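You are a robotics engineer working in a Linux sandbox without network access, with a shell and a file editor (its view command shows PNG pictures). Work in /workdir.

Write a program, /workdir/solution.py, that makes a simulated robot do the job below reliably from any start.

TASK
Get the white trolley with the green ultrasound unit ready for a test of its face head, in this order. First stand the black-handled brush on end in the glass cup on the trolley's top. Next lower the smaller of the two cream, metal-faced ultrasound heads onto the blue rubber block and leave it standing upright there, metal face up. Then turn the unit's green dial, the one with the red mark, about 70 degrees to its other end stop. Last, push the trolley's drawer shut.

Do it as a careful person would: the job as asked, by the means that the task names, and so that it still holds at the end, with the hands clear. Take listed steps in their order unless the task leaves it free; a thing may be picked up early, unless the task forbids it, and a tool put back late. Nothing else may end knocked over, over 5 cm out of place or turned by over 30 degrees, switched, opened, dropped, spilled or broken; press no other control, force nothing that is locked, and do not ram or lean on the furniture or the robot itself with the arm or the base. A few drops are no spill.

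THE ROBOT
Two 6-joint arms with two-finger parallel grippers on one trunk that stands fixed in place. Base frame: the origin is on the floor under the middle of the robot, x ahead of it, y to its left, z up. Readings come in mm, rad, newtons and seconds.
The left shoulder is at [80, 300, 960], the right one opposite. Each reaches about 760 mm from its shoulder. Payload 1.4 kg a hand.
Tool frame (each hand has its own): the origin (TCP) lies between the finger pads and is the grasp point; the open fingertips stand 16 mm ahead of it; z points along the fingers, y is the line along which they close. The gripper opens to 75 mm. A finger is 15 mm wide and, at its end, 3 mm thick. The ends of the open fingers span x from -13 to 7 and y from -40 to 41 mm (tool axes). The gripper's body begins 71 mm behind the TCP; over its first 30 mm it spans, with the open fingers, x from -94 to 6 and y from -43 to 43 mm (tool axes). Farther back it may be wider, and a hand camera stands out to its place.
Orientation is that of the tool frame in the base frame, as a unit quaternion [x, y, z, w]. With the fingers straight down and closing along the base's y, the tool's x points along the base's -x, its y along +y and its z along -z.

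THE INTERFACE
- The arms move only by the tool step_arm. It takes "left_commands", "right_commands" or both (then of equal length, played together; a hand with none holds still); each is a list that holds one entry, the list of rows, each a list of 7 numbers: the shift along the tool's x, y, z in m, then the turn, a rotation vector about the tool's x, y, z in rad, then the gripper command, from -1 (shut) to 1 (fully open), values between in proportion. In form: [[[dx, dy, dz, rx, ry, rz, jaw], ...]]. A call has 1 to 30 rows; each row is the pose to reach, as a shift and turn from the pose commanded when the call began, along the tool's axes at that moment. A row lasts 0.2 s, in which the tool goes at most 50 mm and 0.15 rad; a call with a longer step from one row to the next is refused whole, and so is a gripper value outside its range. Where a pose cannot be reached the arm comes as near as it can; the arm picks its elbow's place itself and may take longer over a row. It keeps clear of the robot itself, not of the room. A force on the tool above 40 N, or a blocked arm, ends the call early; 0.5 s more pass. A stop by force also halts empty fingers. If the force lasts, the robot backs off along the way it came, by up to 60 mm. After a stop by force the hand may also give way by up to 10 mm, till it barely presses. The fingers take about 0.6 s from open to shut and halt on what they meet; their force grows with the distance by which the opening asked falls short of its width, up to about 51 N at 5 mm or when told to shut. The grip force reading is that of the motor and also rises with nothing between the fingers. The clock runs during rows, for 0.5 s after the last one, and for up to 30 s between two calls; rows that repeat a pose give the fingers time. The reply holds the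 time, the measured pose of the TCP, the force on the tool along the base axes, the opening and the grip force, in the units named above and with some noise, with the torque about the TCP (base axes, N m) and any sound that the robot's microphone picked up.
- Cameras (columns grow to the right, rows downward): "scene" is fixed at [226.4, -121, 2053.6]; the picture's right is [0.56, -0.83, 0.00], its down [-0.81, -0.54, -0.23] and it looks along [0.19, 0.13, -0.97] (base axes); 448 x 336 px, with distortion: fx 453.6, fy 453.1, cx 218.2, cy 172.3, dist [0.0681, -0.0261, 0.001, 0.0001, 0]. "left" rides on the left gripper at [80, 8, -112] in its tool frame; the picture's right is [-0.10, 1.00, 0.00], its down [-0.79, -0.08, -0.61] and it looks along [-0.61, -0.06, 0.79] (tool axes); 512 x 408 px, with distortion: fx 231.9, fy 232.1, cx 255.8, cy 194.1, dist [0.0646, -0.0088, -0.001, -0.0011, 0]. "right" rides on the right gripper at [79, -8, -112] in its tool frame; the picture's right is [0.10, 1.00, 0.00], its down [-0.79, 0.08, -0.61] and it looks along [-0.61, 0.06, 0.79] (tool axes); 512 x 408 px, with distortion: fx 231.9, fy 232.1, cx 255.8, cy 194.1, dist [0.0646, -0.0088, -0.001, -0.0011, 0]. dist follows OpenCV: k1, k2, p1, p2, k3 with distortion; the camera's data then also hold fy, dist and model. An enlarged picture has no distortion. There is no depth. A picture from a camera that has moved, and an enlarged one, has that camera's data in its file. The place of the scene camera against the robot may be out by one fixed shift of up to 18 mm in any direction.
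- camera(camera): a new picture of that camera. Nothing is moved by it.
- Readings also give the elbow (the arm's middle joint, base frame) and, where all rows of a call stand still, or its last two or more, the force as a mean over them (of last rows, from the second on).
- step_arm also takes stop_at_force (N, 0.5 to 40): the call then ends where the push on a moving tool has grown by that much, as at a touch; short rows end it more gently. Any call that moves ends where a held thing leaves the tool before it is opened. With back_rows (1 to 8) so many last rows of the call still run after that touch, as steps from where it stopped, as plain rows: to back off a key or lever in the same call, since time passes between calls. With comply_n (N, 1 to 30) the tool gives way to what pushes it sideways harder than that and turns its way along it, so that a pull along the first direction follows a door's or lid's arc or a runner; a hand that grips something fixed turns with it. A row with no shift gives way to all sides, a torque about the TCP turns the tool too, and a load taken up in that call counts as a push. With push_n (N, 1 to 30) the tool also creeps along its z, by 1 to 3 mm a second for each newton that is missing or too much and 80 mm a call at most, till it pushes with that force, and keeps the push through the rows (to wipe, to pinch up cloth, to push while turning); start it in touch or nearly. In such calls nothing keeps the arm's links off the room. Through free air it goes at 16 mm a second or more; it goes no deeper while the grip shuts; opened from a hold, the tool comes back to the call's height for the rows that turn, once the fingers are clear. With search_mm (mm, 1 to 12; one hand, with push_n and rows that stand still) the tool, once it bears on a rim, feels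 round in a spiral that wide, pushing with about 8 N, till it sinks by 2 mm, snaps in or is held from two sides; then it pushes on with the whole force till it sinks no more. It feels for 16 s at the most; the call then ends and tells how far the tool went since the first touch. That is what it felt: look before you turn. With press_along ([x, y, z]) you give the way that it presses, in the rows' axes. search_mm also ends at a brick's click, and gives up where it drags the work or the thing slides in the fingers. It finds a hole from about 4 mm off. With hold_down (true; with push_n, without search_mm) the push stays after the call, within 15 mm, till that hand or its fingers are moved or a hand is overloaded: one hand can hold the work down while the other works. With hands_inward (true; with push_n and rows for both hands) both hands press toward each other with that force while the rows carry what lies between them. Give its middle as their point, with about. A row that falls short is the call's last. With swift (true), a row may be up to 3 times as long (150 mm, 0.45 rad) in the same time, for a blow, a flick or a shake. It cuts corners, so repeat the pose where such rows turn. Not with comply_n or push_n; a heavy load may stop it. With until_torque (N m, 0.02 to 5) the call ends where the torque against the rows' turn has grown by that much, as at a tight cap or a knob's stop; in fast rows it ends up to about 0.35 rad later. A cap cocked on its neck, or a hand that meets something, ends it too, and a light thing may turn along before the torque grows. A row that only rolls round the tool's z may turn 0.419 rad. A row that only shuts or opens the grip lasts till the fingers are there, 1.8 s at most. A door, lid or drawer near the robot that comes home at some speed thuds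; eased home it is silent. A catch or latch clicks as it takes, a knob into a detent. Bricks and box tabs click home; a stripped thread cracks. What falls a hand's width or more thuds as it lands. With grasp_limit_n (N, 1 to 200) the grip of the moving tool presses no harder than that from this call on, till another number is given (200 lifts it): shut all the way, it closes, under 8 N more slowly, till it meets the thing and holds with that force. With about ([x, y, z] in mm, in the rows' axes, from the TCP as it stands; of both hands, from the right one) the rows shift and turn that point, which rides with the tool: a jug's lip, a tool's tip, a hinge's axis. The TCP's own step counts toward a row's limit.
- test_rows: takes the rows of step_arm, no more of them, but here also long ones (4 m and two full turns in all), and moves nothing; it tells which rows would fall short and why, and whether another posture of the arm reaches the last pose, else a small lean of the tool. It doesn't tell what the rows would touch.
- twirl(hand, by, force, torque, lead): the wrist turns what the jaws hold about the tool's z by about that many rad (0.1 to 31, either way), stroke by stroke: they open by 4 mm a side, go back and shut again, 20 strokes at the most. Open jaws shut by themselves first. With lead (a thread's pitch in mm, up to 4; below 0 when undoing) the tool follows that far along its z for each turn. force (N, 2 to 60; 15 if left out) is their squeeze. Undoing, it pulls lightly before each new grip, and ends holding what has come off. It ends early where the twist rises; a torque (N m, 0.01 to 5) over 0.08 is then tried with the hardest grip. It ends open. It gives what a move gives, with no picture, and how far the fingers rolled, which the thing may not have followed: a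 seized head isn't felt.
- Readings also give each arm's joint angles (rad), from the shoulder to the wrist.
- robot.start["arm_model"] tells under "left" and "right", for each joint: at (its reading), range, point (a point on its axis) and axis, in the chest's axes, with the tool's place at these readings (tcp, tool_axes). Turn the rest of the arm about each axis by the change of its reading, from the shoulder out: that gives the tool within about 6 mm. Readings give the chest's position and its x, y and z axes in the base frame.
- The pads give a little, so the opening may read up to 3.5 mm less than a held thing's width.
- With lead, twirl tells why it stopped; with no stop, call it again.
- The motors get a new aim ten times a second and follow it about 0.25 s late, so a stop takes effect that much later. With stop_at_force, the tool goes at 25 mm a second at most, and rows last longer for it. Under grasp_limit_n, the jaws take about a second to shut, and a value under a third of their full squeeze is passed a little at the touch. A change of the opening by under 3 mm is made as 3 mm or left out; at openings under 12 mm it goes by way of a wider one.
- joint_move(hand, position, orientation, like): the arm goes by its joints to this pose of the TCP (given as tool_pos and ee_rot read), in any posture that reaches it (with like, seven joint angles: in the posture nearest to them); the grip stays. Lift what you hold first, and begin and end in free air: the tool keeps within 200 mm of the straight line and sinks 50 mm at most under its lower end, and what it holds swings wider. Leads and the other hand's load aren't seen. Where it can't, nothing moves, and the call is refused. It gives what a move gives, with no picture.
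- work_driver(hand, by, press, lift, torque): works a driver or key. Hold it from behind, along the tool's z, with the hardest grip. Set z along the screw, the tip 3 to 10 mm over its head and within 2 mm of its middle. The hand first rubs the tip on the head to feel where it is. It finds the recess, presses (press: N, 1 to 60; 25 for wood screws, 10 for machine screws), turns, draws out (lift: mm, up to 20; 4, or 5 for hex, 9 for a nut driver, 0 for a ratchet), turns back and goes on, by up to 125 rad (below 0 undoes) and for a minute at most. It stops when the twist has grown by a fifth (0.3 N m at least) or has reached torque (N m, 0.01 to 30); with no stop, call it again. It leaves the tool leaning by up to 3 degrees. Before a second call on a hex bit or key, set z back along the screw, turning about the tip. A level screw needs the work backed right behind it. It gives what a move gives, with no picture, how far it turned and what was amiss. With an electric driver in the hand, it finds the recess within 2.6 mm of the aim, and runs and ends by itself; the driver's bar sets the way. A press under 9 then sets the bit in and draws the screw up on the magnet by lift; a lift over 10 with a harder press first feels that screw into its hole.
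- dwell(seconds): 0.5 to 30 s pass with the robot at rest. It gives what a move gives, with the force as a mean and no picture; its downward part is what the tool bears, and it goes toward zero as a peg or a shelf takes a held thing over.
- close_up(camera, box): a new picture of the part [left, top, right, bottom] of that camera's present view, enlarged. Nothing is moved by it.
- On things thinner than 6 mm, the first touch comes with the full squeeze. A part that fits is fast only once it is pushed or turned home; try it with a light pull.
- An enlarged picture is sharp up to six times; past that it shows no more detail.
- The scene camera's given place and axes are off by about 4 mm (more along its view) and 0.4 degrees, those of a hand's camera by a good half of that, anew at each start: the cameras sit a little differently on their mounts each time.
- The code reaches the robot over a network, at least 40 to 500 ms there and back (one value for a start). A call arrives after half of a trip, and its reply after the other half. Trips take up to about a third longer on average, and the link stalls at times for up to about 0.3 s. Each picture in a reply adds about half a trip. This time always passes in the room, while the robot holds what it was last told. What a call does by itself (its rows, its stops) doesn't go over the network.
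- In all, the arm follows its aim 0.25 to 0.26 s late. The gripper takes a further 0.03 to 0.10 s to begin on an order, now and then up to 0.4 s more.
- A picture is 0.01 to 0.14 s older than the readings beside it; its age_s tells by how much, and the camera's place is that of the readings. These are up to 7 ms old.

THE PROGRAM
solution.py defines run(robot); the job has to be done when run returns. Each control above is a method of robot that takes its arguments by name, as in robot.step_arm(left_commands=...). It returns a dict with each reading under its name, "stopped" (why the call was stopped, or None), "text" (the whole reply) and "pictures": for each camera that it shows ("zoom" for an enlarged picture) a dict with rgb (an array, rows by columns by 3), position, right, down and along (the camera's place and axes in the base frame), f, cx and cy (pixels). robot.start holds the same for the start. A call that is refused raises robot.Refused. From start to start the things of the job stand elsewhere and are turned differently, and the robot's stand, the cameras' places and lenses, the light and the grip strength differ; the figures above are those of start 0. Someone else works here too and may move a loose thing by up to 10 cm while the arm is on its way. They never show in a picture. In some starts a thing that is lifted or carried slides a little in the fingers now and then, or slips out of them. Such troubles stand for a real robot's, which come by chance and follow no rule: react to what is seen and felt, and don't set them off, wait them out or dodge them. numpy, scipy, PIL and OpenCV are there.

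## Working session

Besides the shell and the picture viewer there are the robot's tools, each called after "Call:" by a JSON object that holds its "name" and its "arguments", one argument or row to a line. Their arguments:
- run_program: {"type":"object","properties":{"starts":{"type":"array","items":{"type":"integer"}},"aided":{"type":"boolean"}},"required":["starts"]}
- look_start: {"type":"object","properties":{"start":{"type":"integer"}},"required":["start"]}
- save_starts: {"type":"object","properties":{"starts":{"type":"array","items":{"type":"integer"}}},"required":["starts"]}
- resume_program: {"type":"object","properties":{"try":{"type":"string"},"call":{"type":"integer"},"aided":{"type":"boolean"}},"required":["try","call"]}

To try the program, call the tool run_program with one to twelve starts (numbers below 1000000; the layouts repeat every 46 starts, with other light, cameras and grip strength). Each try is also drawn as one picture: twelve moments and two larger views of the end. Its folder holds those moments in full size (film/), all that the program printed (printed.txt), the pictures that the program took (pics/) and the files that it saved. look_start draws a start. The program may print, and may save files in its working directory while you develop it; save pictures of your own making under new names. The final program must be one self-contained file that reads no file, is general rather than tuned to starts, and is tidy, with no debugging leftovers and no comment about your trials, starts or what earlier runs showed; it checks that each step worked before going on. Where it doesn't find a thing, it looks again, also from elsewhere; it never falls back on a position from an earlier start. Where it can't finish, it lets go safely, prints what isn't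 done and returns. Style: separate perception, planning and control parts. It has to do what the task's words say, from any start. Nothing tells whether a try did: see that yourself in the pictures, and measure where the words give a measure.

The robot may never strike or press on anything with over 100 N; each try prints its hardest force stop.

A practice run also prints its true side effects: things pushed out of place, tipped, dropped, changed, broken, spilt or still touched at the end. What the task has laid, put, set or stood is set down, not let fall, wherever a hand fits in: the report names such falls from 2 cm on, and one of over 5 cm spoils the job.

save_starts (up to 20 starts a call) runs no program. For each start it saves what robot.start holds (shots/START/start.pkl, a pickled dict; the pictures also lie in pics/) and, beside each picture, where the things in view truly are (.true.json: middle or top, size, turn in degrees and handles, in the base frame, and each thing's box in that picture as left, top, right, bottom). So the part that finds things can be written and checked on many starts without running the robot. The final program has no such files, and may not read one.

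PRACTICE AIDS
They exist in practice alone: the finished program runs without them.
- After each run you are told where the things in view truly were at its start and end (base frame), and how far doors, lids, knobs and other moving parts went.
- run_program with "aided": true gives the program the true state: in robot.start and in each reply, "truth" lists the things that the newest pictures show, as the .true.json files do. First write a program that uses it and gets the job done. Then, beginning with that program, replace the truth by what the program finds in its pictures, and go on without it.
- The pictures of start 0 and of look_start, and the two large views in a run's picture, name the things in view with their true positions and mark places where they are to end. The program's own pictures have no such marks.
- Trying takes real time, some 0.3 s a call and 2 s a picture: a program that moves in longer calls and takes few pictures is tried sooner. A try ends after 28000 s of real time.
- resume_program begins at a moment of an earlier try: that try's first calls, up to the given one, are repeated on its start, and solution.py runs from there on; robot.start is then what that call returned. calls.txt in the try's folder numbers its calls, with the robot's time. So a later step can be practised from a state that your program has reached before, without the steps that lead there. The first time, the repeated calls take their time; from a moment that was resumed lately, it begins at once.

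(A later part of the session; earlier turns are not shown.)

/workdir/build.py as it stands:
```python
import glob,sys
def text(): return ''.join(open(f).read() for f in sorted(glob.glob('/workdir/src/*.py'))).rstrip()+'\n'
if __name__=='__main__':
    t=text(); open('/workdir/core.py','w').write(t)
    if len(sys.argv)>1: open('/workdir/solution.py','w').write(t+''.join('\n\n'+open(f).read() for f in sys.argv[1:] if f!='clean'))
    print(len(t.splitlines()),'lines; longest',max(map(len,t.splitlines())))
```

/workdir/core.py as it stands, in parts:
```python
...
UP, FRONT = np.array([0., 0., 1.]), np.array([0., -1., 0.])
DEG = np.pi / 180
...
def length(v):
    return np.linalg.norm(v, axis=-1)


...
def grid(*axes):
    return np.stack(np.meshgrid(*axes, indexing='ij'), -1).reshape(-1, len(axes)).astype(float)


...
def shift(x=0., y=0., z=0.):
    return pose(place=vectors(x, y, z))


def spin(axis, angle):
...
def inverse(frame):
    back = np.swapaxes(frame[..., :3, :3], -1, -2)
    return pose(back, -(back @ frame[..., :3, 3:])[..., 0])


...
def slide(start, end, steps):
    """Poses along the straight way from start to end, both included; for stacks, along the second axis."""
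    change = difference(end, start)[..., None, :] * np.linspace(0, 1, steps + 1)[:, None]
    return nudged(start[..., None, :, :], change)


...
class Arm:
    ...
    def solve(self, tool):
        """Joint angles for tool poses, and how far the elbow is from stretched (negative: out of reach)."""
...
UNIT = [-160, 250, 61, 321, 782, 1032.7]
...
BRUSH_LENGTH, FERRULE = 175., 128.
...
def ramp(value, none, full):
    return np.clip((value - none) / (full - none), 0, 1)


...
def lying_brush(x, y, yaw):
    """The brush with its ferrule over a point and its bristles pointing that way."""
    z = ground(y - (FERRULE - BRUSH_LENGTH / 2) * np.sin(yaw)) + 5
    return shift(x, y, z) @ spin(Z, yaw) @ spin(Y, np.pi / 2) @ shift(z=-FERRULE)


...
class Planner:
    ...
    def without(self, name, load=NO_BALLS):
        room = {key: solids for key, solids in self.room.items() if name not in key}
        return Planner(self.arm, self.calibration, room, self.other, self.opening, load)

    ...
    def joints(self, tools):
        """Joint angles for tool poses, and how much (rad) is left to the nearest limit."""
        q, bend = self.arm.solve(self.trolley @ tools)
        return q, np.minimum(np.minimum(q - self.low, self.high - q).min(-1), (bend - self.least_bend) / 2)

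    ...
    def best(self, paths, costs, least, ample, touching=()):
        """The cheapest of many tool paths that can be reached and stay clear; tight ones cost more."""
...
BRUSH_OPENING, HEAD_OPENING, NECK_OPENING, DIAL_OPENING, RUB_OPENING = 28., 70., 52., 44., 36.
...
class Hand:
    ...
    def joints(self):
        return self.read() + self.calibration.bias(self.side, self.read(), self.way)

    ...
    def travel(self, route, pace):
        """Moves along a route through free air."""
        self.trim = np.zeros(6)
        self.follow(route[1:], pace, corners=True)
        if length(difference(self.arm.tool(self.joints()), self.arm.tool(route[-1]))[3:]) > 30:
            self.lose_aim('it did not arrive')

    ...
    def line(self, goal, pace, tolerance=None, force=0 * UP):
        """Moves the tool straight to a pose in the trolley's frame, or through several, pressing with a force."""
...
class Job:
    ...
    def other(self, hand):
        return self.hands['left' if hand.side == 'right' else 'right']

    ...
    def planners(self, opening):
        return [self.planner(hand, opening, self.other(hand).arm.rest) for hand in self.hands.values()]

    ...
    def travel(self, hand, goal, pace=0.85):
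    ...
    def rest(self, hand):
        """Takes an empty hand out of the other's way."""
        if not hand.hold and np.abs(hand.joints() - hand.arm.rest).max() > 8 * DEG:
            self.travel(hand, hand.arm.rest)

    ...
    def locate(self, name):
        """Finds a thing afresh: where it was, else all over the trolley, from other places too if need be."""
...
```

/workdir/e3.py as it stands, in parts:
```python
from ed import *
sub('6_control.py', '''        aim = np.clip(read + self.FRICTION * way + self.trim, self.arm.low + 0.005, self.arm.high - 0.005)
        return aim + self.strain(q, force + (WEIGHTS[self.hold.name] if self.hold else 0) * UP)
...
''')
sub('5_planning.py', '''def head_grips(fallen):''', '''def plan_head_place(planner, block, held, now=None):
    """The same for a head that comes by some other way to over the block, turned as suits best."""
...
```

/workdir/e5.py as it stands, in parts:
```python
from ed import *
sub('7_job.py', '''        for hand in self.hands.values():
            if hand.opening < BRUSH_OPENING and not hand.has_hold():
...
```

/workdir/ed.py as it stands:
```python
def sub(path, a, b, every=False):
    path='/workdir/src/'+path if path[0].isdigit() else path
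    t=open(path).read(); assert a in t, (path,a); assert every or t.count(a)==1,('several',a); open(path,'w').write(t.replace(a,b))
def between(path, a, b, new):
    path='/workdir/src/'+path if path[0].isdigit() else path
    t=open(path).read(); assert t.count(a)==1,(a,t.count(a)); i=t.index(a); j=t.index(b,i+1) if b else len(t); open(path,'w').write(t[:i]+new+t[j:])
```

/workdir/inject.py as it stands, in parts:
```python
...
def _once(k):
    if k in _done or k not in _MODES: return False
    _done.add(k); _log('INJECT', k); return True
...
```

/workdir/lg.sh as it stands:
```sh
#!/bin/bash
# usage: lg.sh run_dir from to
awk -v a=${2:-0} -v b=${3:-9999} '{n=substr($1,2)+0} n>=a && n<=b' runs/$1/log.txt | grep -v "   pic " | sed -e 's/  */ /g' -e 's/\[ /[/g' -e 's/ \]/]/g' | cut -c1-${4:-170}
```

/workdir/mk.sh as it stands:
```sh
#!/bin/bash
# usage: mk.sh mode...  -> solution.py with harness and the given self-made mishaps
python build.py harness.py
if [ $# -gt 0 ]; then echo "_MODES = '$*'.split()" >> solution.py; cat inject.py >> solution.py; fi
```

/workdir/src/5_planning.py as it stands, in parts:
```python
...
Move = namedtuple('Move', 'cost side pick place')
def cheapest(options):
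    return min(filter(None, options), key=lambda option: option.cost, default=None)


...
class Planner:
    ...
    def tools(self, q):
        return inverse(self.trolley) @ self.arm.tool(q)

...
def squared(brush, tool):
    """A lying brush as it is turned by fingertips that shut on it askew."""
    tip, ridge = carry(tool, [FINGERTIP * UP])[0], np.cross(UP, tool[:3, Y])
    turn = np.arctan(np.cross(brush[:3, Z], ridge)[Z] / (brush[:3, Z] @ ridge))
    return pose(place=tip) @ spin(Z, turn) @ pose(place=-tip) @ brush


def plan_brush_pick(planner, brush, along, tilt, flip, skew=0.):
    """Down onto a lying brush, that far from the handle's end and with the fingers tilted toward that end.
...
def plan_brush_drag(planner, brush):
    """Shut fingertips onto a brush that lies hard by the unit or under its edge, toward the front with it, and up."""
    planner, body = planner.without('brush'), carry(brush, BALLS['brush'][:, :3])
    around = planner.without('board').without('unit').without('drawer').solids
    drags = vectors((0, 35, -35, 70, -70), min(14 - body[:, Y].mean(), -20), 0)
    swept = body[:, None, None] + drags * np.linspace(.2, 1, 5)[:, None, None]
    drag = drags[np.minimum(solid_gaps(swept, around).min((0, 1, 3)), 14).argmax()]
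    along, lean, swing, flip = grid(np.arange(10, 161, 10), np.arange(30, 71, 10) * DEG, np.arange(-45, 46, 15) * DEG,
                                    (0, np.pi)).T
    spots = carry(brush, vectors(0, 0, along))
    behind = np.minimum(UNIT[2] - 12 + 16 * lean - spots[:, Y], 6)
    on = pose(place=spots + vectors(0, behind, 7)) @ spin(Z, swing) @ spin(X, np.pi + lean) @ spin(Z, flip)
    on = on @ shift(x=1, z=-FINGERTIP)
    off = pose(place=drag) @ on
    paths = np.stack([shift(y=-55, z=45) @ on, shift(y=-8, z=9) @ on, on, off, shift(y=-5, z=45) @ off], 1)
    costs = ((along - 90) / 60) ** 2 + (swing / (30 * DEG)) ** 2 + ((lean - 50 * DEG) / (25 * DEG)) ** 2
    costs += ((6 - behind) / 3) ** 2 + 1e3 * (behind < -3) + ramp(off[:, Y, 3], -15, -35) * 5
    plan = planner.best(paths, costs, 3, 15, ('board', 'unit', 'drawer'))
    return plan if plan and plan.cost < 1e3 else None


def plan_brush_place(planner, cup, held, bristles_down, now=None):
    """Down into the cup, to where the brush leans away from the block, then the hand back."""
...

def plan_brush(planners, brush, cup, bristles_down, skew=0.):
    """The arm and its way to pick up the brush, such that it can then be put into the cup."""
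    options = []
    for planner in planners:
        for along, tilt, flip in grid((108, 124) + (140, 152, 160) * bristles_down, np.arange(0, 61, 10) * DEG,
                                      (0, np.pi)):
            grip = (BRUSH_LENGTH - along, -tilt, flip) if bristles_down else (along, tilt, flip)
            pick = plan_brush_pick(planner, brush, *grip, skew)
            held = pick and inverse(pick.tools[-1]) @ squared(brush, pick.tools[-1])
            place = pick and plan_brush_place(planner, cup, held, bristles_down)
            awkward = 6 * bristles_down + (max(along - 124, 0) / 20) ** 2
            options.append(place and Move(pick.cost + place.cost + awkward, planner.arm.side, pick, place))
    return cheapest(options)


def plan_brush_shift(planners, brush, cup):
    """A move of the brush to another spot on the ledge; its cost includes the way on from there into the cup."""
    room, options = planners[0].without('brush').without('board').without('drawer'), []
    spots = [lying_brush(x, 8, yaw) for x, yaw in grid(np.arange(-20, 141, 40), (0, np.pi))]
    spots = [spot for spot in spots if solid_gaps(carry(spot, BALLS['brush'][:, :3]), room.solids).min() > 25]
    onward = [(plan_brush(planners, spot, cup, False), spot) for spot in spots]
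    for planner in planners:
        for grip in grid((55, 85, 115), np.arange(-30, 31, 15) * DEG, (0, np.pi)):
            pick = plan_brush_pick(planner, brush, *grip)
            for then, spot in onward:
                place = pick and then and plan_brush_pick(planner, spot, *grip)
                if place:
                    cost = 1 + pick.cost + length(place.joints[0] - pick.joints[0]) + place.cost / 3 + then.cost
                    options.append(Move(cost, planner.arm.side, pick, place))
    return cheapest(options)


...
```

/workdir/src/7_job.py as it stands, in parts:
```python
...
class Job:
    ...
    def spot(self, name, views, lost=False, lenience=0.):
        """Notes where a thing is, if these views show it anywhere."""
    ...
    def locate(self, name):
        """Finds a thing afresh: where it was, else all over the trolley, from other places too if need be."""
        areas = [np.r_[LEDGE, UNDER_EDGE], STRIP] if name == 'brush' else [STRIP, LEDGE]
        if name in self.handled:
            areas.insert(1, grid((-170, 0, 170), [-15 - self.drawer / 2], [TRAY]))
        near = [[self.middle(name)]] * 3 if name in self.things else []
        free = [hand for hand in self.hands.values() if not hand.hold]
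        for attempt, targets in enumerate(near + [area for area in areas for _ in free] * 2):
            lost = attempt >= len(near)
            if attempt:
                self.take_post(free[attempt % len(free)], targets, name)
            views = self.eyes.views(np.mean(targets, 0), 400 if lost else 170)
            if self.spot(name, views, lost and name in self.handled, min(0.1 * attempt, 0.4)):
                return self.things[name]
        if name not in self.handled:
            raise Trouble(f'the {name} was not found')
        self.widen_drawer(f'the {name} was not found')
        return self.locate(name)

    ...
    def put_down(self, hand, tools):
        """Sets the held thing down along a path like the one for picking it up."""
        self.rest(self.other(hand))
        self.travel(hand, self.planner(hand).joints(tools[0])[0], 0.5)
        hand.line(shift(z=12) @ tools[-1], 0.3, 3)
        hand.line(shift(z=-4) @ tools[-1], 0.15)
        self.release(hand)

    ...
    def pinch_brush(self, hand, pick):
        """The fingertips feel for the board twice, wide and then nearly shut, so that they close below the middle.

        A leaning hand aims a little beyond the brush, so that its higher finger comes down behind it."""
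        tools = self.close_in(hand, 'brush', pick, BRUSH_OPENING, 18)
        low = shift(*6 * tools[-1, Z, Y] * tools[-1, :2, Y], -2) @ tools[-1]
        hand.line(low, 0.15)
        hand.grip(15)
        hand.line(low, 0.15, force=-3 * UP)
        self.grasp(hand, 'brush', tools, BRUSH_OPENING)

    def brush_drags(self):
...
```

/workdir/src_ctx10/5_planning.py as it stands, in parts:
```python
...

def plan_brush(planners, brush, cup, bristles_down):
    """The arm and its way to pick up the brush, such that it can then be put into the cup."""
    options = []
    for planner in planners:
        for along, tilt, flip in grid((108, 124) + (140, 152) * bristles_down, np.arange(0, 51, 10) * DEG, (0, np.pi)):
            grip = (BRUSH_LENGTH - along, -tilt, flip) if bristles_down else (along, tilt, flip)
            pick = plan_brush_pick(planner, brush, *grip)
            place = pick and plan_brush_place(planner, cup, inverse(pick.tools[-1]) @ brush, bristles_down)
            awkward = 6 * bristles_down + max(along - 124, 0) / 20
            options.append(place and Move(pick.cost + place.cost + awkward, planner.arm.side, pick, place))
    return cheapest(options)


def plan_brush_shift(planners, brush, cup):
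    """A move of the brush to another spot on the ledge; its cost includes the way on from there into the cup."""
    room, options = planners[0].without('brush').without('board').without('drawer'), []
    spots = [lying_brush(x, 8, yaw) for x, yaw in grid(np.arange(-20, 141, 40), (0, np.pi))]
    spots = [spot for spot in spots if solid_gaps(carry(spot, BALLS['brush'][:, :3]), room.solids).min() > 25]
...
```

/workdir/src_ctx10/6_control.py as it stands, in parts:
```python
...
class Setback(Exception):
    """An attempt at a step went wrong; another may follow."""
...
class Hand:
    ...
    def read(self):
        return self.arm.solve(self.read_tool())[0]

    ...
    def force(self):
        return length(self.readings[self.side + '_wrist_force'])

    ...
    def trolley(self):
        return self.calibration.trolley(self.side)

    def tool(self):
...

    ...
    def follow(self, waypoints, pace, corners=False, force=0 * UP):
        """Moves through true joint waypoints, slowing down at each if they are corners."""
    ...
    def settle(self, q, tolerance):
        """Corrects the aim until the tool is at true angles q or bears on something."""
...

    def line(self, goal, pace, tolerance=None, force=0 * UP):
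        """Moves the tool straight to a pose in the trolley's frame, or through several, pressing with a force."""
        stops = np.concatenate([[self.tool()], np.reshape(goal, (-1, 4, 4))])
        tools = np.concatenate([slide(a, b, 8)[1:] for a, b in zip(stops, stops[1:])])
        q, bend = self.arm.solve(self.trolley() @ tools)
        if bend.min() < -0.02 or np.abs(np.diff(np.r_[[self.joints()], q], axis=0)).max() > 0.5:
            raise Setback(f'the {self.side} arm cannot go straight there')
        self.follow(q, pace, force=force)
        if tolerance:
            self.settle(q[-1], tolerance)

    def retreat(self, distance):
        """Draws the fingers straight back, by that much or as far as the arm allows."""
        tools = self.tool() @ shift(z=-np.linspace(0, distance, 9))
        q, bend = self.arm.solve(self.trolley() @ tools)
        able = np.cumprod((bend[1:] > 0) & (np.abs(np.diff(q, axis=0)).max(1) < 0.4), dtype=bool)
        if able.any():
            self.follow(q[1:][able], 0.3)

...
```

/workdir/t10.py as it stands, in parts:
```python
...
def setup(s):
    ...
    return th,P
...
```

```bash
cd /workdir && python - <<'E'
from ed import *
between('5_planning.py', "def plan_brush(planners", "def plan_brush_shift(", '''def plan_brush(planners, brush, cup, bristles_down):
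    """The arm and its way to pick up the brush, such that it can then be put into the cup."""
    heights, skews = ((108, 124, 140, 152, 160), (0, -15, 15, -28, 28)) if bristles_down else ((108, 124), [0])
    options = []
    for planner in planners:
        for along, tilt, flip, skew in grid(heights, np.arange(0, 61, 10) * DEG, (0, np.pi), np.radians(skews)):
            grip = (BRUSH_LENGTH - along, -tilt) if bristles_down else (along, tilt)
            pick = plan_brush_pick(planner, brush, *grip, flip, skew)
            awkward, rival = 6 * bristles_down + (max(along - 124, 0) / 20) ** 2, cheapest(options)
            if pick and not (rival and rival.cost < pick.cost + awkward):
                held = inverse(pick.tools[-1]) @ squared(brush, pick.tools[-1])
                place = plan_brush_place(planner, cup, held, bristles_down)
                options.append(place and Move(pick.cost + place.cost + awkward, planner.arm.side, pick, place))
    return cheapest(options)


''')
sub('5_planning.py', """    along, lean, swing, flip = grid(np.arange(10, 161, 10), np.arange(30, 71, 10) * DEG, np.arange(-45, 46, 15) * DEG,
                                    (0, np.pi)).T
""", """    along, lean, swing, roll = grid(np.arange(10, 161, 15), np.arange(30, 71, 10) * DEG, np.arange(-50, 51, 10) * DEG,
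                                    np.arange(0, 360, 20) * DEG).T
""")
sub('5_planning.py', "spin(X, np.pi + lean) @ spin(Z, flip)\n", "spin(X, np.pi + lean) @ spin(Z, roll)\n")
sub('5_planning.py', "    behind = np.minimum(UNIT[2] - 12 + 16 * lean - spots[:, Y], 6)\n", "    behind = np.minimum(UNIT[2] - 12 + 16 * lean * np.cos(roll) ** 4 - spots[:, Y], 6)\n")
sub('5_planning.py', "    costs += ((6 - behind) / 3) ** 2 + 1e3 * (behind < -3) + ramp(off[:, Y, 3], -15, -35) * 5\n", "    costs += ((6 - behind) / 3) ** 2 + 1e3 * (behind < -3) + ramp(off[:, Y, 3], -15, -35) * 5 + 8 * np.sin(roll) ** 2\n")
sub('7_job.py', """        hand.line(low, 0.15, force=-3 * UP)
""", """        hand.line(low, 0.15, force=-3 * UP)
        self.things['brush'] = squared(self.things['brush'], tools[-1])
""")
E
python build.py; cat > t61.py <<'E'
from t10 import *
import time
for s in (19,24,16):
  th,P=setup(s)
  for mx,my,yaw in [(47,11,0),(147,10,0),(124,39,0),(130,45,0),(100,52,0),(47,50,0),(47,62,0),(90,66,0)]:
    th['brush']=b=lying_brush(mx+(FERRULE-87)*np.cos(yaw),my,yaw); row=''; t0=time.time()
    up=plan_brush(P(28,th),b,th['cup'],True)
    if up: T=up.pick.tools[-1]; row+=' c%.1f(%.1f clr%.0f x%.0f lean%.0f)'%(up.cost,up.pick.cost,up.pick.clearance,T[0,3]-b[0,3],np.arcsin(T[2,1])/DEG)
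    d=plan_brush_drag(P(0,th)[0],b)
    print(s,(mx,my),'drag',d and (round(d.cost,1),d.tools[2][:3,2].round(2),d.tools[2][2,0].round(2),(d.tools[2][0,3]-b[0,3]).round()),row,'%.0fs'%(time.time()-t0))
E
python t61.py | sed 's/np.float64//g; s/array//g'
```

```text
2160 lines; longest 120
19 (47, 11) drag ((3.6), ([ 1.,  1., -0.]), (-0.0), (15.0))  c11.8(5.2 clr15 x58 lean5) 2s
19 (147, 10) drag ((4.9), ([ 1.,  1., -0.]), (-0.32), (31.0))  c13.3(6.3 clr7 x23 lean5) 1s
19 (124, 39) drag ((10.5), ([ 0.,  1., -0.]), (-0.56), (4.0))  c18.5(10.0 clr5 x13 lean10) 1s
19 (130, 45) drag ((13.9), ([ 1.,  1., -0.]), (-0.85), (14.0))  1s
19 (100, 52) drag ((19.9), ([ 0.,  1., -0.]), (-0.75), (18.0))  1s
19 (47, 50) drag ((4.8), ([ 0.,  1., -0.]), (-0.0), (2.0))  2s
19 (47, 62) drag ((8.8), ([ 0.,  1., -0.]), (-0.32), (17.0))  2s
19 (90, 66) drag None  1s
24 (47, 11) drag ((3.0), ([ 1.,  1., -0.]), (-0.0), (59.0))  c9.4(2.7 clr15 x57 lean5) 2s
24 (147, 10) drag ((4.9), ([ 1.,  1., -0.]), (-0.32), (59.0))  c12.4(5.1 clr8 x23 lean0) 1s
24 (124, 39) drag ((6.1), ([ 1.,  1., -0.]), (-0.3), (-1.0))  c14.8(6.2 clr4 x12 lean20) 1s
24 (130, 45) drag ((7.2), ([ 1.,  1., -0.]), (-0.32), (13.0))  c24.4(14.4 clr5 x4 lean45) 1s
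24 (100, 52) drag ((5.4), ([ 1.,  1., -0.]), (-0.0), (-0.0))  1s
24 (47, 50) drag ((3.8), ([ 1.,  1., -0.]), (-0.0), (60.0))  1s
24 (47, 62) drag ((5.1), ([ 1.,  1., -0.]), (-0.0), (60.0))  1s
24 (90, 66) drag ((7.6), ([ 1.,  1., -0.]), (-0.0), (15.0))  1s
16 (47, 11) drag ((1.6), ([ 0.,  1., -0.]), (-0.0), (47.0))  c9.4(2.2 clr20 x43 lean10) 2s
16 (147, 10) drag ((3.6), ([ 1.,  1., -0.]), (-0.0), (29.0))  c9.3(2.1 clr15 x40 lean10) 1s
16 (124, 39) drag ((2.8), ([ 1.,  1., -0.]), (-0.0), (30.0))  c12.9(5.8 clr6 x41 lean15) 1s
16 (130, 45) drag ((3.1), ([ 1.,  1., -0.]), (-0.0), (15.0))  c21.0(14.2 clr5 x56 lean45) 1s
16 (100, 52) drag ((2.6), ([ 0.,  1., -0.]), (-0.0), (17.0))  1s
16 (47, 50) drag ((1.3), ([ 0.,  1., -0.]), (-0.0), (62.0))  2s
16 (47, 62) drag ((1.8), ([ 0.,  1., -0.]), (-0.0), (62.0))  2s
16 (90, 66) drag ((5.0), ([ 0.,  1., -0.]), (-0.0), (32.0))  1s
```

```bash
cd /workdir && cat >> inject.py <<'E'
_tb2 = Job.take_brush
def _take2(job):
    if _once('far'):
        b = job.locate('brush'); hand = job.hands['left']
        pick = cheapest([plan_brush_pick(job.planners(0)[0], shift(x=70) @ b, 10, t * DEG, 0, 28 * DEG) for t in (-50, -60)])
        job.rest(job.other(hand)); hand.grip(0)
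        job.travel(hand, job.planner(hand).joints(shift(x=-95) @ pick.tools[0])[0])
        hand.line(shift(x=-100, z=2) @ pick.tools[-1], .2, 2); hand.line(shift(x=10, z=1) @ pick.tools[-1], .12); hand.line(pick.tools[0], .3)
    return _tb2(job)
Job.take_brush = _take2
E
./mk.sh far
```

```text
2160 lines; longest 120
```

Call:
{"name": "run_program", "arguments": {
  "starts": [203,249,208,254],
  "aided": true
}}

```text
start 203: the program ran to its end; ended at 306 s after 125 calls; force stops 0; side effects: face head tipped; picture: runs/029_start203/film.png
truly, at the start (base frame, mm): mask brush middle [697.0, 275.0, 770.0], turned 0.0 degrees; stick cup middle [410.0, 465.0, 810.0], turned -90.0 degrees; face ultrasound head middle [542.0, 278.0, 834.0], turned 23.0 degrees; test block middle [420.0, 360.0, 783.0], turned -90.0 degrees; ultrasound unit head dial middle [820.0, 314.0, 853.0], turned to 0.0 degrees (shut 0.0, open 70.0); white trolley drawer middle [650.0, 264.0, 671.0], slid to 100.0 (shut 0.0, open 270.0); ultrasound unit power button middle [555.0, 323.0, 857.0], slid to -0.0 (shut 0.0, open 2.0); eye shield middle [479.0, 324.0, 654.0], turned -4.0 degrees; lip wands box middle [415.0, 560.0, 796.0], turned 0.0 degrees; eye shield middle [481.0, 256.0, 654.0], turned 4.0 degrees; ultrasound unit start button middle [695.0, 323.0, 857.0], slid to -0.0 (shut 0.0, open 2.0); body ultrasound head middle [535.0, 510.0, 1106.0], turned -90.0 degrees; gel pad sachet middle [634.0, 259.0, 651.0], turned -1.0 degrees; gel pad sachet middle [635.0, 394.0, 651.0], turned -1.0 degrees; ultrasound unit middle [695.0, 455.0, 979.0], turned 0.0 degrees; skin prep bottle middle [405.0, 375.0, 481.0], turned -42.0 degrees
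truly, at the end (base frame, mm): mask brush middle [401.0, 479.0, 848.0], turned -58.0 degrees; stick cup middle [410.0, 465.0, 810.0], turned -90.0 degrees; face ultrasound head middle [521.0, 290.0, 786.0], turned -70.0 degrees; test block middle [420.0, 360.0, 783.0], turned -90.0 degrees; ultrasound unit head dial middle [820.0, 314.0, 853.0], turned to 0.0 degrees (shut 0.0, open 70.0); white trolley drawer middle [650.0, 264.0, 671.0], slid to 100.0 (shut 0.0, open 270.0); body ultrasound head middle [535.0, 510.0, 1106.0], turned -90.0 degrees; lip wands box middle [415.0, 560.0, 796.0], turned 0.0 degrees; ultrasound unit power button middle [555.0, 323.0, 857.0], slid to -0.0 (shut 0.0, open 2.0); eye shield middle [480.0, 396.0, 654.0], turned 3.0 degrees
truly, parts that move: ultrasound unit head dial turns from 0 (shut) to 70 (open) degrees: 0 at the start, 0 to 0 on the way, 0 at the end; white trolley drawer slides from 0 (shut) to 270 (open) mm: 100 at the start, 100 to 100 on the way, 100 at the end; ultrasound unit power button slides from 0 (shut) to 2 (open) mm: -0 at the start, -0 to -0 on the way, -0 at the end; ultrasound unit start button slides from 0 (shut) to 2 (open) mm: -0 at the start, -0 to -0 on the way, -0 at the end
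Setback: the brush has been moved
Stopped: the head was not found. Not done: set the face head on the block; turn the dial; shut the drawer; see that it all still holds
calls 125 pics 66 442s

start 249: the program ran to its end; ended at 233 s after 105 calls; force stops 0; side effects: face head tipped; picture: runs/029_start249/film.png
truly, at the start (base frame, mm): mask brush middle [697.0, 275.0, 770.0], turned 0.0 degrees; stick cup middle [410.0, 465.0, 810.0], turned -90.0 degrees; face ultrasound head middle [542.0, 278.0, 834.0], turned 23.0 degrees; test block middle [420.0, 360.0, 783.0], turned -90.0 degrees; ultrasound unit head dial middle [820.0, 314.0, 853.0], turned to 0.0 degrees (shut 0.0, open 70.0); white trolley drawer middle [650.0, 264.0, 671.0], slid to 100.0 (shut 0.0, open 270.0); eye shield middle [479.0, 324.0, 654.0], turned -4.0 degrees; eye shield middle [481.0, 256.0, 654.0], turned 4.0 degrees; lip wands box middle [415.0, 560.0, 796.0], turned 0.0 degrees; ultrasound unit start button middle [695.0, 323.0, 857.0], slid to -0.0 (shut 0.0, open 2.0); body ultrasound head middle [535.0, 510.0, 1106.0], turned -90.0 degrees; gel pad sachet middle [634.0, 259.0, 651.0], turned -1.0 degrees; gel pad sachet middle [635.0, 394.0, 651.0], turned -1.0 degrees; ultrasound unit middle [695.0, 455.0, 979.0], turned 0.0 degrees; skin prep bottle middle [405.0, 375.0, 481.0], turned -42.0 degrees
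truly, at the end (base frame, mm): stick cup middle [410.0, 465.0, 810.0], turned -90.0 degrees; face ultrasound head middle [538.0, 290.0, 786.0], turned 49.0 degrees; test block middle [420.0, 360.0, 783.0], turned -90.0 degrees; ultrasound unit head dial middle [820.0, 314.0, 853.0], turned to 0.0 degrees (shut 0.0, open 70.0); white trolley drawer middle [650.0, 165.0, 671.0], slid to 198.7 (shut 0.0, open 270.0); body ultrasound head middle [535.0, 510.0, 1106.0], turned -90.0 degrees; lip wands box middle [415.0, 560.0, 796.0], turned 0.0 degrees; ultrasound unit power button middle [555.0, 323.0, 857.0], slid to -0.0 (shut 0.0, open 2.0)
truly, parts that move: ultrasound unit head dial turns from 0 (shut) to 70 (open) degrees: 0 at the start, 0 to 0 on the way, 0 at the end; white trolley drawer slides from 0 (shut) to 270 (open) mm: 100 at the start, 100 to 198.7 on the way, 198.7 at the end; ultrasound unit start button slides from 0 (shut) to 2 (open) mm: -0 at the start, -0 to -0 on the way, -0 at the end; ultrasound unit power button slides from 0 (shut) to 2 (open) mm: -0 at the start, -0 to -0 on the way, -0 at the end
Setback: the brush is not in the fingers
Stopped: the brush is out of reach. Not done: stand the brush in the cup; set the face head on the block; turn the dial; shut the drawer; see that it all still holds
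calls 105 pics 50 357s

start 208: the program ran to its end; ended at 279 s after 118 calls; force stops 1, the hardest at 124 N; side effects: face head tipped; picture: runs/029_start208/film.png
truly, at the start (base frame, mm): mask brush middle [640.0, 275.0, 770.0], turned 6.0 degrees; stick cup middle [425.0, 459.0, 810.0], turned 180.0 degrees; face ultrasound head middle [460.0, 275.0, 834.0], turned -90.0 degrees; test block middle [420.0, 360.0, 783.0], turned -90.0 degrees; ultrasound unit head dial middle [820.0, 314.0, 853.0], turned to 0.0 degrees (shut 0.0, open 70.0); white trolley drawer middle [650.0, 264.0, 671.0], slid to 100.0 (shut 0.0, open 270.0); ultrasound unit power button middle [555.0, 323.0, 857.0], slid to -0.0 (shut 0.0, open 2.0); eye shield middle [479.0, 324.0, 654.0], turned -4.0 degrees; eye shield middle [481.0, 256.0, 654.0], turned 4.0 degrees; lip wands box middle [415.0, 560.0, 796.0], turned 0.0 degrees; eye shield middle [480.0, 396.0, 654.0], turned 3.0 degrees; ultrasound unit start button middle [695.0, 323.0, 857.0], slid to -0.0 (shut 0.0, open 2.0); body ultrasound head middle [535.0, 510.0, 1106.0], turned -90.0 degrees; gel pad sachet middle [634.0, 259.0, 651.0], turned -1.0 degrees; gel pad sachet middle [635.0, 394.0, 651.0], turned -1.0 degrees; ultrasound unit middle [695.0, 455.0, 979.0], turned 0.0 degrees
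truly, at the end (base frame, mm): mask brush middle [412.0, 474.0, 853.0], turned -39.0 degrees; stick cup middle [425.0, 459.0, 810.0], turned 180.0 degrees; face ultrasound head middle [450.0, 296.0, 786.0], turned -88.0 degrees; test block middle [420.0, 360.0, 783.0], turned -90.0 degrees; ultrasound unit head dial middle [820.0, 314.0, 853.0], turned to 0.0 degrees (shut 0.0, open 70.0); white trolley drawer middle [650.0, 264.0, 671.0], slid to 100.0 (shut 0.0, open 270.0); body ultrasound head middle [535.0, 510.0, 1106.0], turned -90.0 degrees; lip wands box middle [415.0, 560.0, 796.0], turned 0.0 degrees; ultrasound unit power button middle [555.0, 323.0, 857.0], slid to -0.0 (shut 0.0, open 2.0); eye shield middle [480.0, 396.0, 654.0], turned 3.0 degrees
truly, parts that move: ultrasound unit head dial turns from 0 (shut) to 70 (open) degrees: 0 at the start, 0 to 0 on the way, 0 at the end; white trolley drawer slides from 0 (shut) to 270 (open) mm: 100 at the start, 100 to 100 on the way, 100 at the end; ultrasound unit power button slides from 0 (shut) to 2 (open) mm: -0 at the start, -0 to -0 on the way, -0 at the end; ultrasound unit start button slides from 0 (shut) to 2 (open) mm: -0 at the start, -0 to -0 on the way, -0 at the end
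Setback: the left arm was stopped: stopped in row 3 (left hand): the force on the tool passed its limit at 124 N (the readings are from after the stop); the commanded pose is now the measured one
Stopped: the head was not found. Not done: set the face head on the block; turn the dial; shut the drawer; see that it all still holds
calls 118 pics 61 408s

start 254: the program ran to its end; ended at 383 s after 166 calls; force stops 0; side effects: face head tipped; picture: runs/029_start254/film.png
truly, at the start (base frame, mm): mask brush middle [640.0, 275.0, 770.0], turned 6.0 degrees; stick cup middle [425.0, 459.0, 810.0], turned 180.0 degrees; face ultrasound head middle [460.0, 275.0, 834.0], turned -90.0 degrees; test block middle [420.0, 360.0, 783.0], turned -90.0 degrees; ultrasound unit head dial middle [820.0, 314.0, 853.0], turned to 0.0 degrees (shut 0.0, open 70.0); white trolley drawer middle [650.0, 264.0, 671.0], slid to 100.0 (shut 0.0, open 270.0); ultrasound unit power button middle [555.0, 323.0, 857.0], slid to -0.0 (shut 0.0, open 2.0); eye shield middle [479.0, 324.0, 654.0], turned -4.0 degrees; eye shield middle [481.0, 256.0, 654.0], turned 4.0 degrees; lip wands box middle [415.0, 560.0, 796.0], turned 0.0 degrees; ultrasound unit start button middle [695.0, 323.0, 857.0], slid to -0.0 (shut 0.0, open 2.0); body ultrasound head middle [535.0, 510.0, 1106.0], turned -90.0 degrees; gel pad sachet middle [634.0, 259.0, 651.0], turned -1.0 degrees; ultrasound unit middle [695.0, 455.0, 979.0], turned 0.0 degrees; skin prep bottle middle [405.0, 375.0, 481.0], turned -42.0 degrees
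truly, at the end (base frame, mm): mask brush middle [408.0, 468.0, 850.0], turned -26.0 degrees; stick cup middle [425.0, 459.0, 810.0], turned 180.0 degrees; face ultrasound head middle [440.0, 272.0, 786.0], turned -90.0 degrees; test block middle [420.0, 360.0, 783.0], turned -90.0 degrees; ultrasound unit head dial middle [820.0, 314.0, 853.0], turned to 0.0 degrees (shut 0.0, open 70.0); white trolley drawer middle [650.0, 264.0, 671.0], slid to 100.0 (shut 0.0, open 270.0); body ultrasound head middle [535.0, 510.0, 1106.0], turned -90.0 degrees; lip wands box middle [415.0, 560.0, 796.0], turned 0.0 degrees; ultrasound unit power button middle [555.0, 323.0, 857.0], slid to -0.0 (shut 0.0, open 2.0); eye shield middle [480.0, 396.0, 654.0], turned 3.0 degrees
truly, parts that move: ultrasound unit head dial turns from 0 (shut) to 70 (open) degrees: 0 at the start, 0 to 0 on the way, 0 at the end; white trolley drawer slides from 0 (shut) to 270 (open) mm: 100 at the start, 100 to 100 on the way, 100 at the end; ultrasound unit power button slides from 0 (shut) to 2 (open) mm: -0 at the start, -0 to -0 on the way, -0 at the end; ultrasound unit start button slides from 0 (shut) to 2 (open) mm: -0 at the start, -0 to -0 on the way, -0 at the end
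Stopped: the head was not found. Not done: set the face head on the block; turn the dial; shut the drawer; see that it all still holds
calls 166 pics 79 552s
```

```bash
cd /workdir && for s in 203 249 208 254; do echo == $s; grep -A14 INJECT runs/029_start$s/log.txt | grep -v "align\|plan_view\|settle\| pic " | cut -c1-150 | head -0; n=$(grep INJECT runs/029_start$s/log.txt | sed 's/\[\([0-9]*\)\].*/\1/'); ./lg.sh 029_start$s $((n+4)) $((n+11)) 170 | grep -v "align\|plan_view\|settle\|find_\|grip" | cut -c1-170; done
```

```text
== 203
[28] travel right at [-358.3 -680.7 1042.6] miss [0.8 0.4 3.5] [-0.4 -0.5 0.1] w75.0 F[-0.1 0.8 -1.4] dq [-0.2 0.3 0.5 0.2 -0.2 -0.1] 7.3s
[30] TRUE face ultrasound head ((-108, 16, 834), 23, 1)
[30] travel left at [-92.7 -12.7 845.2] miss [-1. -0.8 1.3] [-0.1 -0.2 0.1] w0.0 F[0. -0.4 2.6] dq [-0.1 -0.4 0.3 0. -0.1 -0.2] 7.0s
[31] TRUE face ultrasound head ((-89, 23, 834), 23, 17)
[32] TRUE face ultrasound head ((-87, 24, 833), 23, 19)
[34] TRUE face ultrasound head ((-88, 23, 833), 23, 19)
[34] line left at [-34.5 0.3 829.4] miss [37. -3.5 46.9] [-1.1 -11.5 0.8] w0.0 F[4.9 1. 14.8] 12.1s
[35] TRUE mask brush ((46, 13, 770), 2, 0)
[35] TRUE face ultrasound head ((-125, 17, 786), 74, 85)
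== 249
[28] travel right at [-359.5 -682. 1040.3] miss [-0.5 0.1 0.5] [-0.1 -0. 0.1] w75.0 F[-0.1 0.8 -3.7] dq [-0. 0.1 -0. 0.1 -0. 0.1] 6.4s
[30] travel left at [-89.2 -12.6 844.1] miss [-0.8 0.9 -0.2] [0.1 0.2 0.1] w0.0 F[-1.1 -0.4 1.7] dq [0.1 -0. -0.1 -0.3 0.1 -0.] 6.8s
[31] TRUE face ultrasound head ((-91, 20, 834), 24, 15)
[32] TRUE face ultrasound head ((-90, 20, 834), 24, 16)
[33] TRUE face ultrasound head ((-90, 21, 834), 24, 16)
[34] line left at [-36.3 -0.3 824.7] miss [33. -4.5 41.7] [-1.2 -10.3 0.2] w0.0 F[5.1 -1.9 15.5] 10.2s
[35] TRUE mask brush ((42, -17, 770), -113, 8)
[35] TRUE face ultrasound head ((-112, 21, 786), 76, 85)
== 208
[28] travel right at [-390.5 -678.9 1045.2] miss [-1.5 0.8 1.9] [-0.3 -0.1 0.2] w75.0 F[3.5 -1.2 2.3] dq [-0.2 0.4 -0. 0.3 0.2 0.] 7.9s
[30] travel left at [-149. -20.2 843.4] miss [-1.3 -1.5 0.1] [-0.1 -0.1 0.1] w0.0 F[-0.8 0. 2.] dq [0.3 -0.2 0.3 0. 0.2 -0.4] 7.4s
[31] TRUE face ultrasound head ((-167, 18, 833), -90, 20)
[32] TRUE face ultrasound head ((-165, 19, 832), -90, 22)
[33] TRUE face ultrasound head ((-165, 19, 832), -91, 23)
[34] REPLY stopped in row 3 (left hand): the force on the tool passed its limit at 124 N (the readings are from after the stop); the commanded pose is now the measured on
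[34] TRUE face ultrasound head ((-200, 32, 786), -88, 85)
[34] PRINT Setback: the left arm was stopped: stopped in row 3 (left hand): the force on the tool passed its limit at 124 N (the readings are from after the stop); the co
== 254
[27] travel right at [-388.6 -680.1 1042.3] miss [-1. 1.5 -0.8] [0.3 -0.1 0.1] w75.0 F[0.9 1.2 -2.7] dq [-0. 0.4 -0.4 -0.1 0.3 0.] 6.6s
[29] travel left at [-149.3 -20. 843.4] miss [-1.3 0.3 0.1] [-0. -0.1 -0.2] w0.0 F[0.4 -0.6 1.6] dq [-0. -0.3 0.6 0.5 -0.2 0.3] 6.9s
[30] TRUE mask brush ((73, 48, 770), 7, 0)
[30] TRUE face ultrasound head ((-168, 18, 833), -90, 19)
[31] TRUE face ultrasound head ((-166, 19, 833), -90, 21)
[33] line left at [-88.7 -11.2 824.4] miss [39.7 -7.2 42.5] [-2. -11.4 0.2] w0.0 F[5. -0.6 17.2] 11.1s
[34] TRUE face ultrasound head ((-210, 8, 786), -90, 85)
```

```bash
cd /workdir && for s in 203 208 254; do echo == $s; grep "find_fallen\|TRUE face" runs/029_start$s/log.txt | tail -11 | cut -c1-120; done
```

```text
== 203
[0]       TRUE face ultrasound head ((-108, 14, 834), 23, 0)
[30]       TRUE face ultrasound head ((-108, 16, 834), 23, 1)
[31]       TRUE face ultrasound head ((-89, 23, 834), 23, 17)
[32]       TRUE face ultrasound head ((-87, 24, 833), 23, 19)
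[34]       TRUE face ultrasound head ((-88, 23, 833), 23, 19)
[35]       TRUE face ultrasound head ((-125, 17, 786), 74, 85)
[43]       TRUE face ultrasound head ((-129, 26, 786), -70, 85)
== 208
[0]       TRUE face ultrasound head ((-190, 11, 834), -90, 0)
[31]       TRUE face ultrasound head ((-167, 18, 833), -90, 20)
[32]       TRUE face ultrasound head ((-165, 19, 832), -90, 22)
[33]       TRUE face ultrasound head ((-165, 19, 832), -91, 23)
[34]       TRUE face ultrasound head ((-200, 32, 786), -88, 85)
== 254
[0]       TRUE face ultrasound head ((-190, 11, 834), -90, 0)
[30]       TRUE face ultrasound head ((-168, 18, 833), -90, 19)
[31]       TRUE face ultrasound head ((-166, 19, 833), -90, 21)
[34]       TRUE face ultrasound head ((-210, 8, 786), -90, 85)
```

View /workdir/runs/029_start254/film.png

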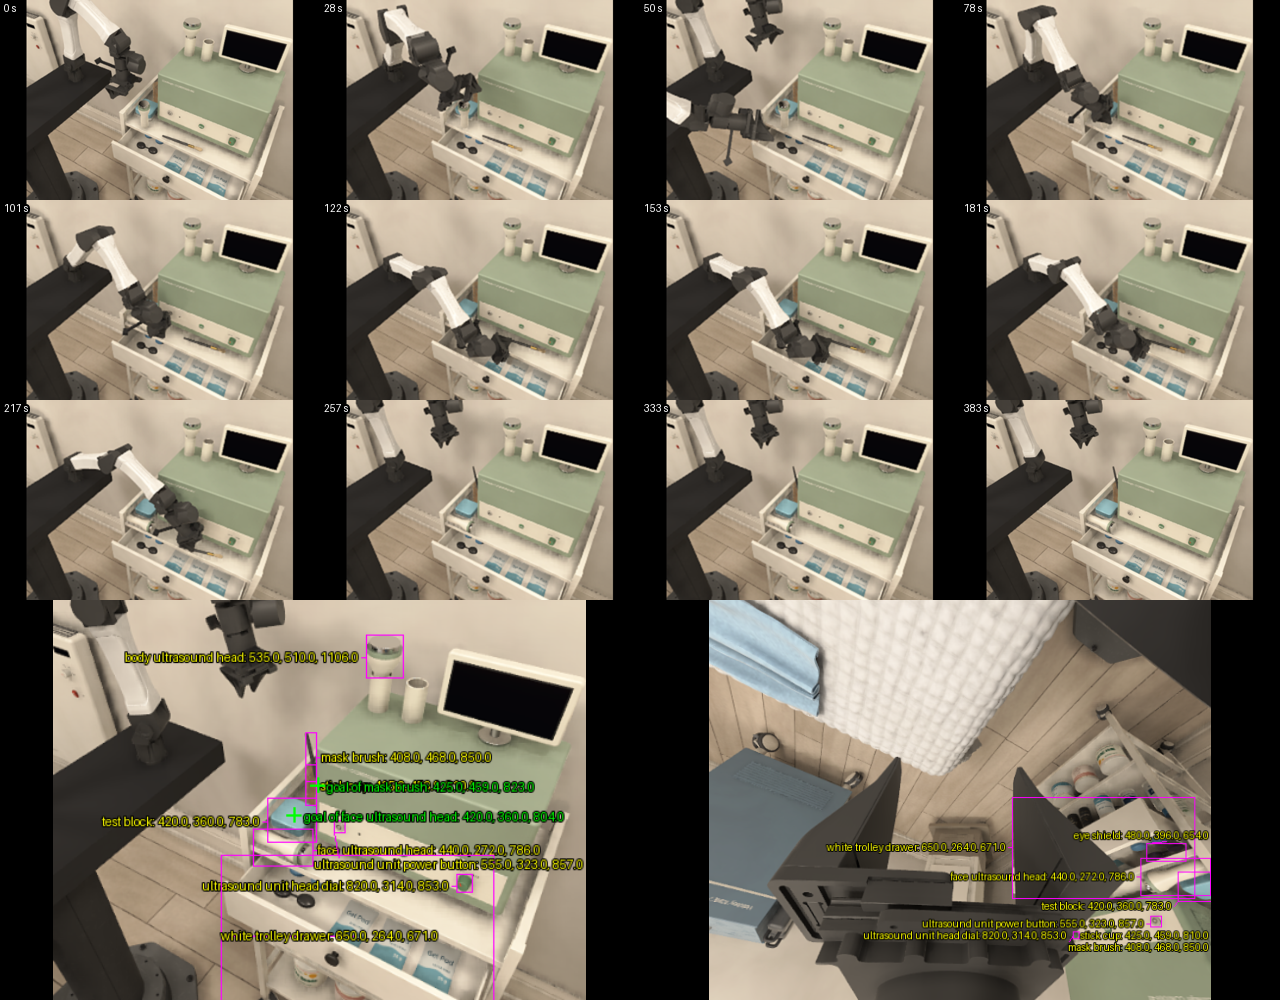

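```bash
cd /workdir && python - <<'E'
from ed import *
sub('7_job.py', "if self.spot(name, views, lost and name in self.handled, min(0.1 * attempt, 0.4)):", "if self.spot(name, views, lost and bool(self.handled), min(0.1 * attempt, 0.4)):")
between('6_control.py', "    def line(self, goal", "    def retreat(", '''    def line(self, goal, pace, tolerance=None, force=0 * UP):
        """Moves the tool straight to a pose in the trolley's frame, or through several, pressing with a force.

        With a tolerance it is meant to arrive there; if it is held up, it goes back the way it came."""
        stops = np.concatenate([[self.tool()], np.reshape(goal, (-1, 4, 4))])
        tools = np.concatenate([slide(a, b, 8)[1:] for a, b in zip(stops, stops[1:])])
        q, bend = self.arm.solve(self.trolley() @ tools)
        course = np.r_[[self.joints()], q]
        if bend.min() < -0.02 or np.abs(np.diff(course, axis=0)).max() > 0.5:
            raise Setback(f'the {self.side} arm cannot go straight there')
        self.follow(q, pace, force=force)
        if tolerance and length((self.tool() - stops[-1])[:3, 3]) > 25:
            self.follow(course[length(q - self.joints()).argmin()::-1], pace)
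            raise Setback(f'something is in the way of the {self.side} hand')
        if tolerance:
            self.settle(q[-1], tolerance)

''')
t=open('inject.py').read(); t=t[:t.index('_tb2 = ')]
t+='''_pb2 = Job.pinch_brush
def _pinch2(job, hand, pick):
    _pb2(job, hand, pick)
    if _once('far'):
        p = job.planner(hand, BRUSH_OPENING).without('brush')
        for dx, dy in ((90, 0), (70, 0), (70, -12), (50, 0), (50, -12), (30, -12)):
            path = shift(x=dx, y=dy) @ pick.tools
            if p.best(path[None], np.zeros(1), 4, 20, ('board', 'drawer')):
                job.put_down(hand, path); raise Setback('test: put further off by %d' % dx)
Job.pinch_brush = _pinch2
'''
open('inject.py','w').write(t)
E
./mk.sh far
```

```text
2166 lines; longest 120
```

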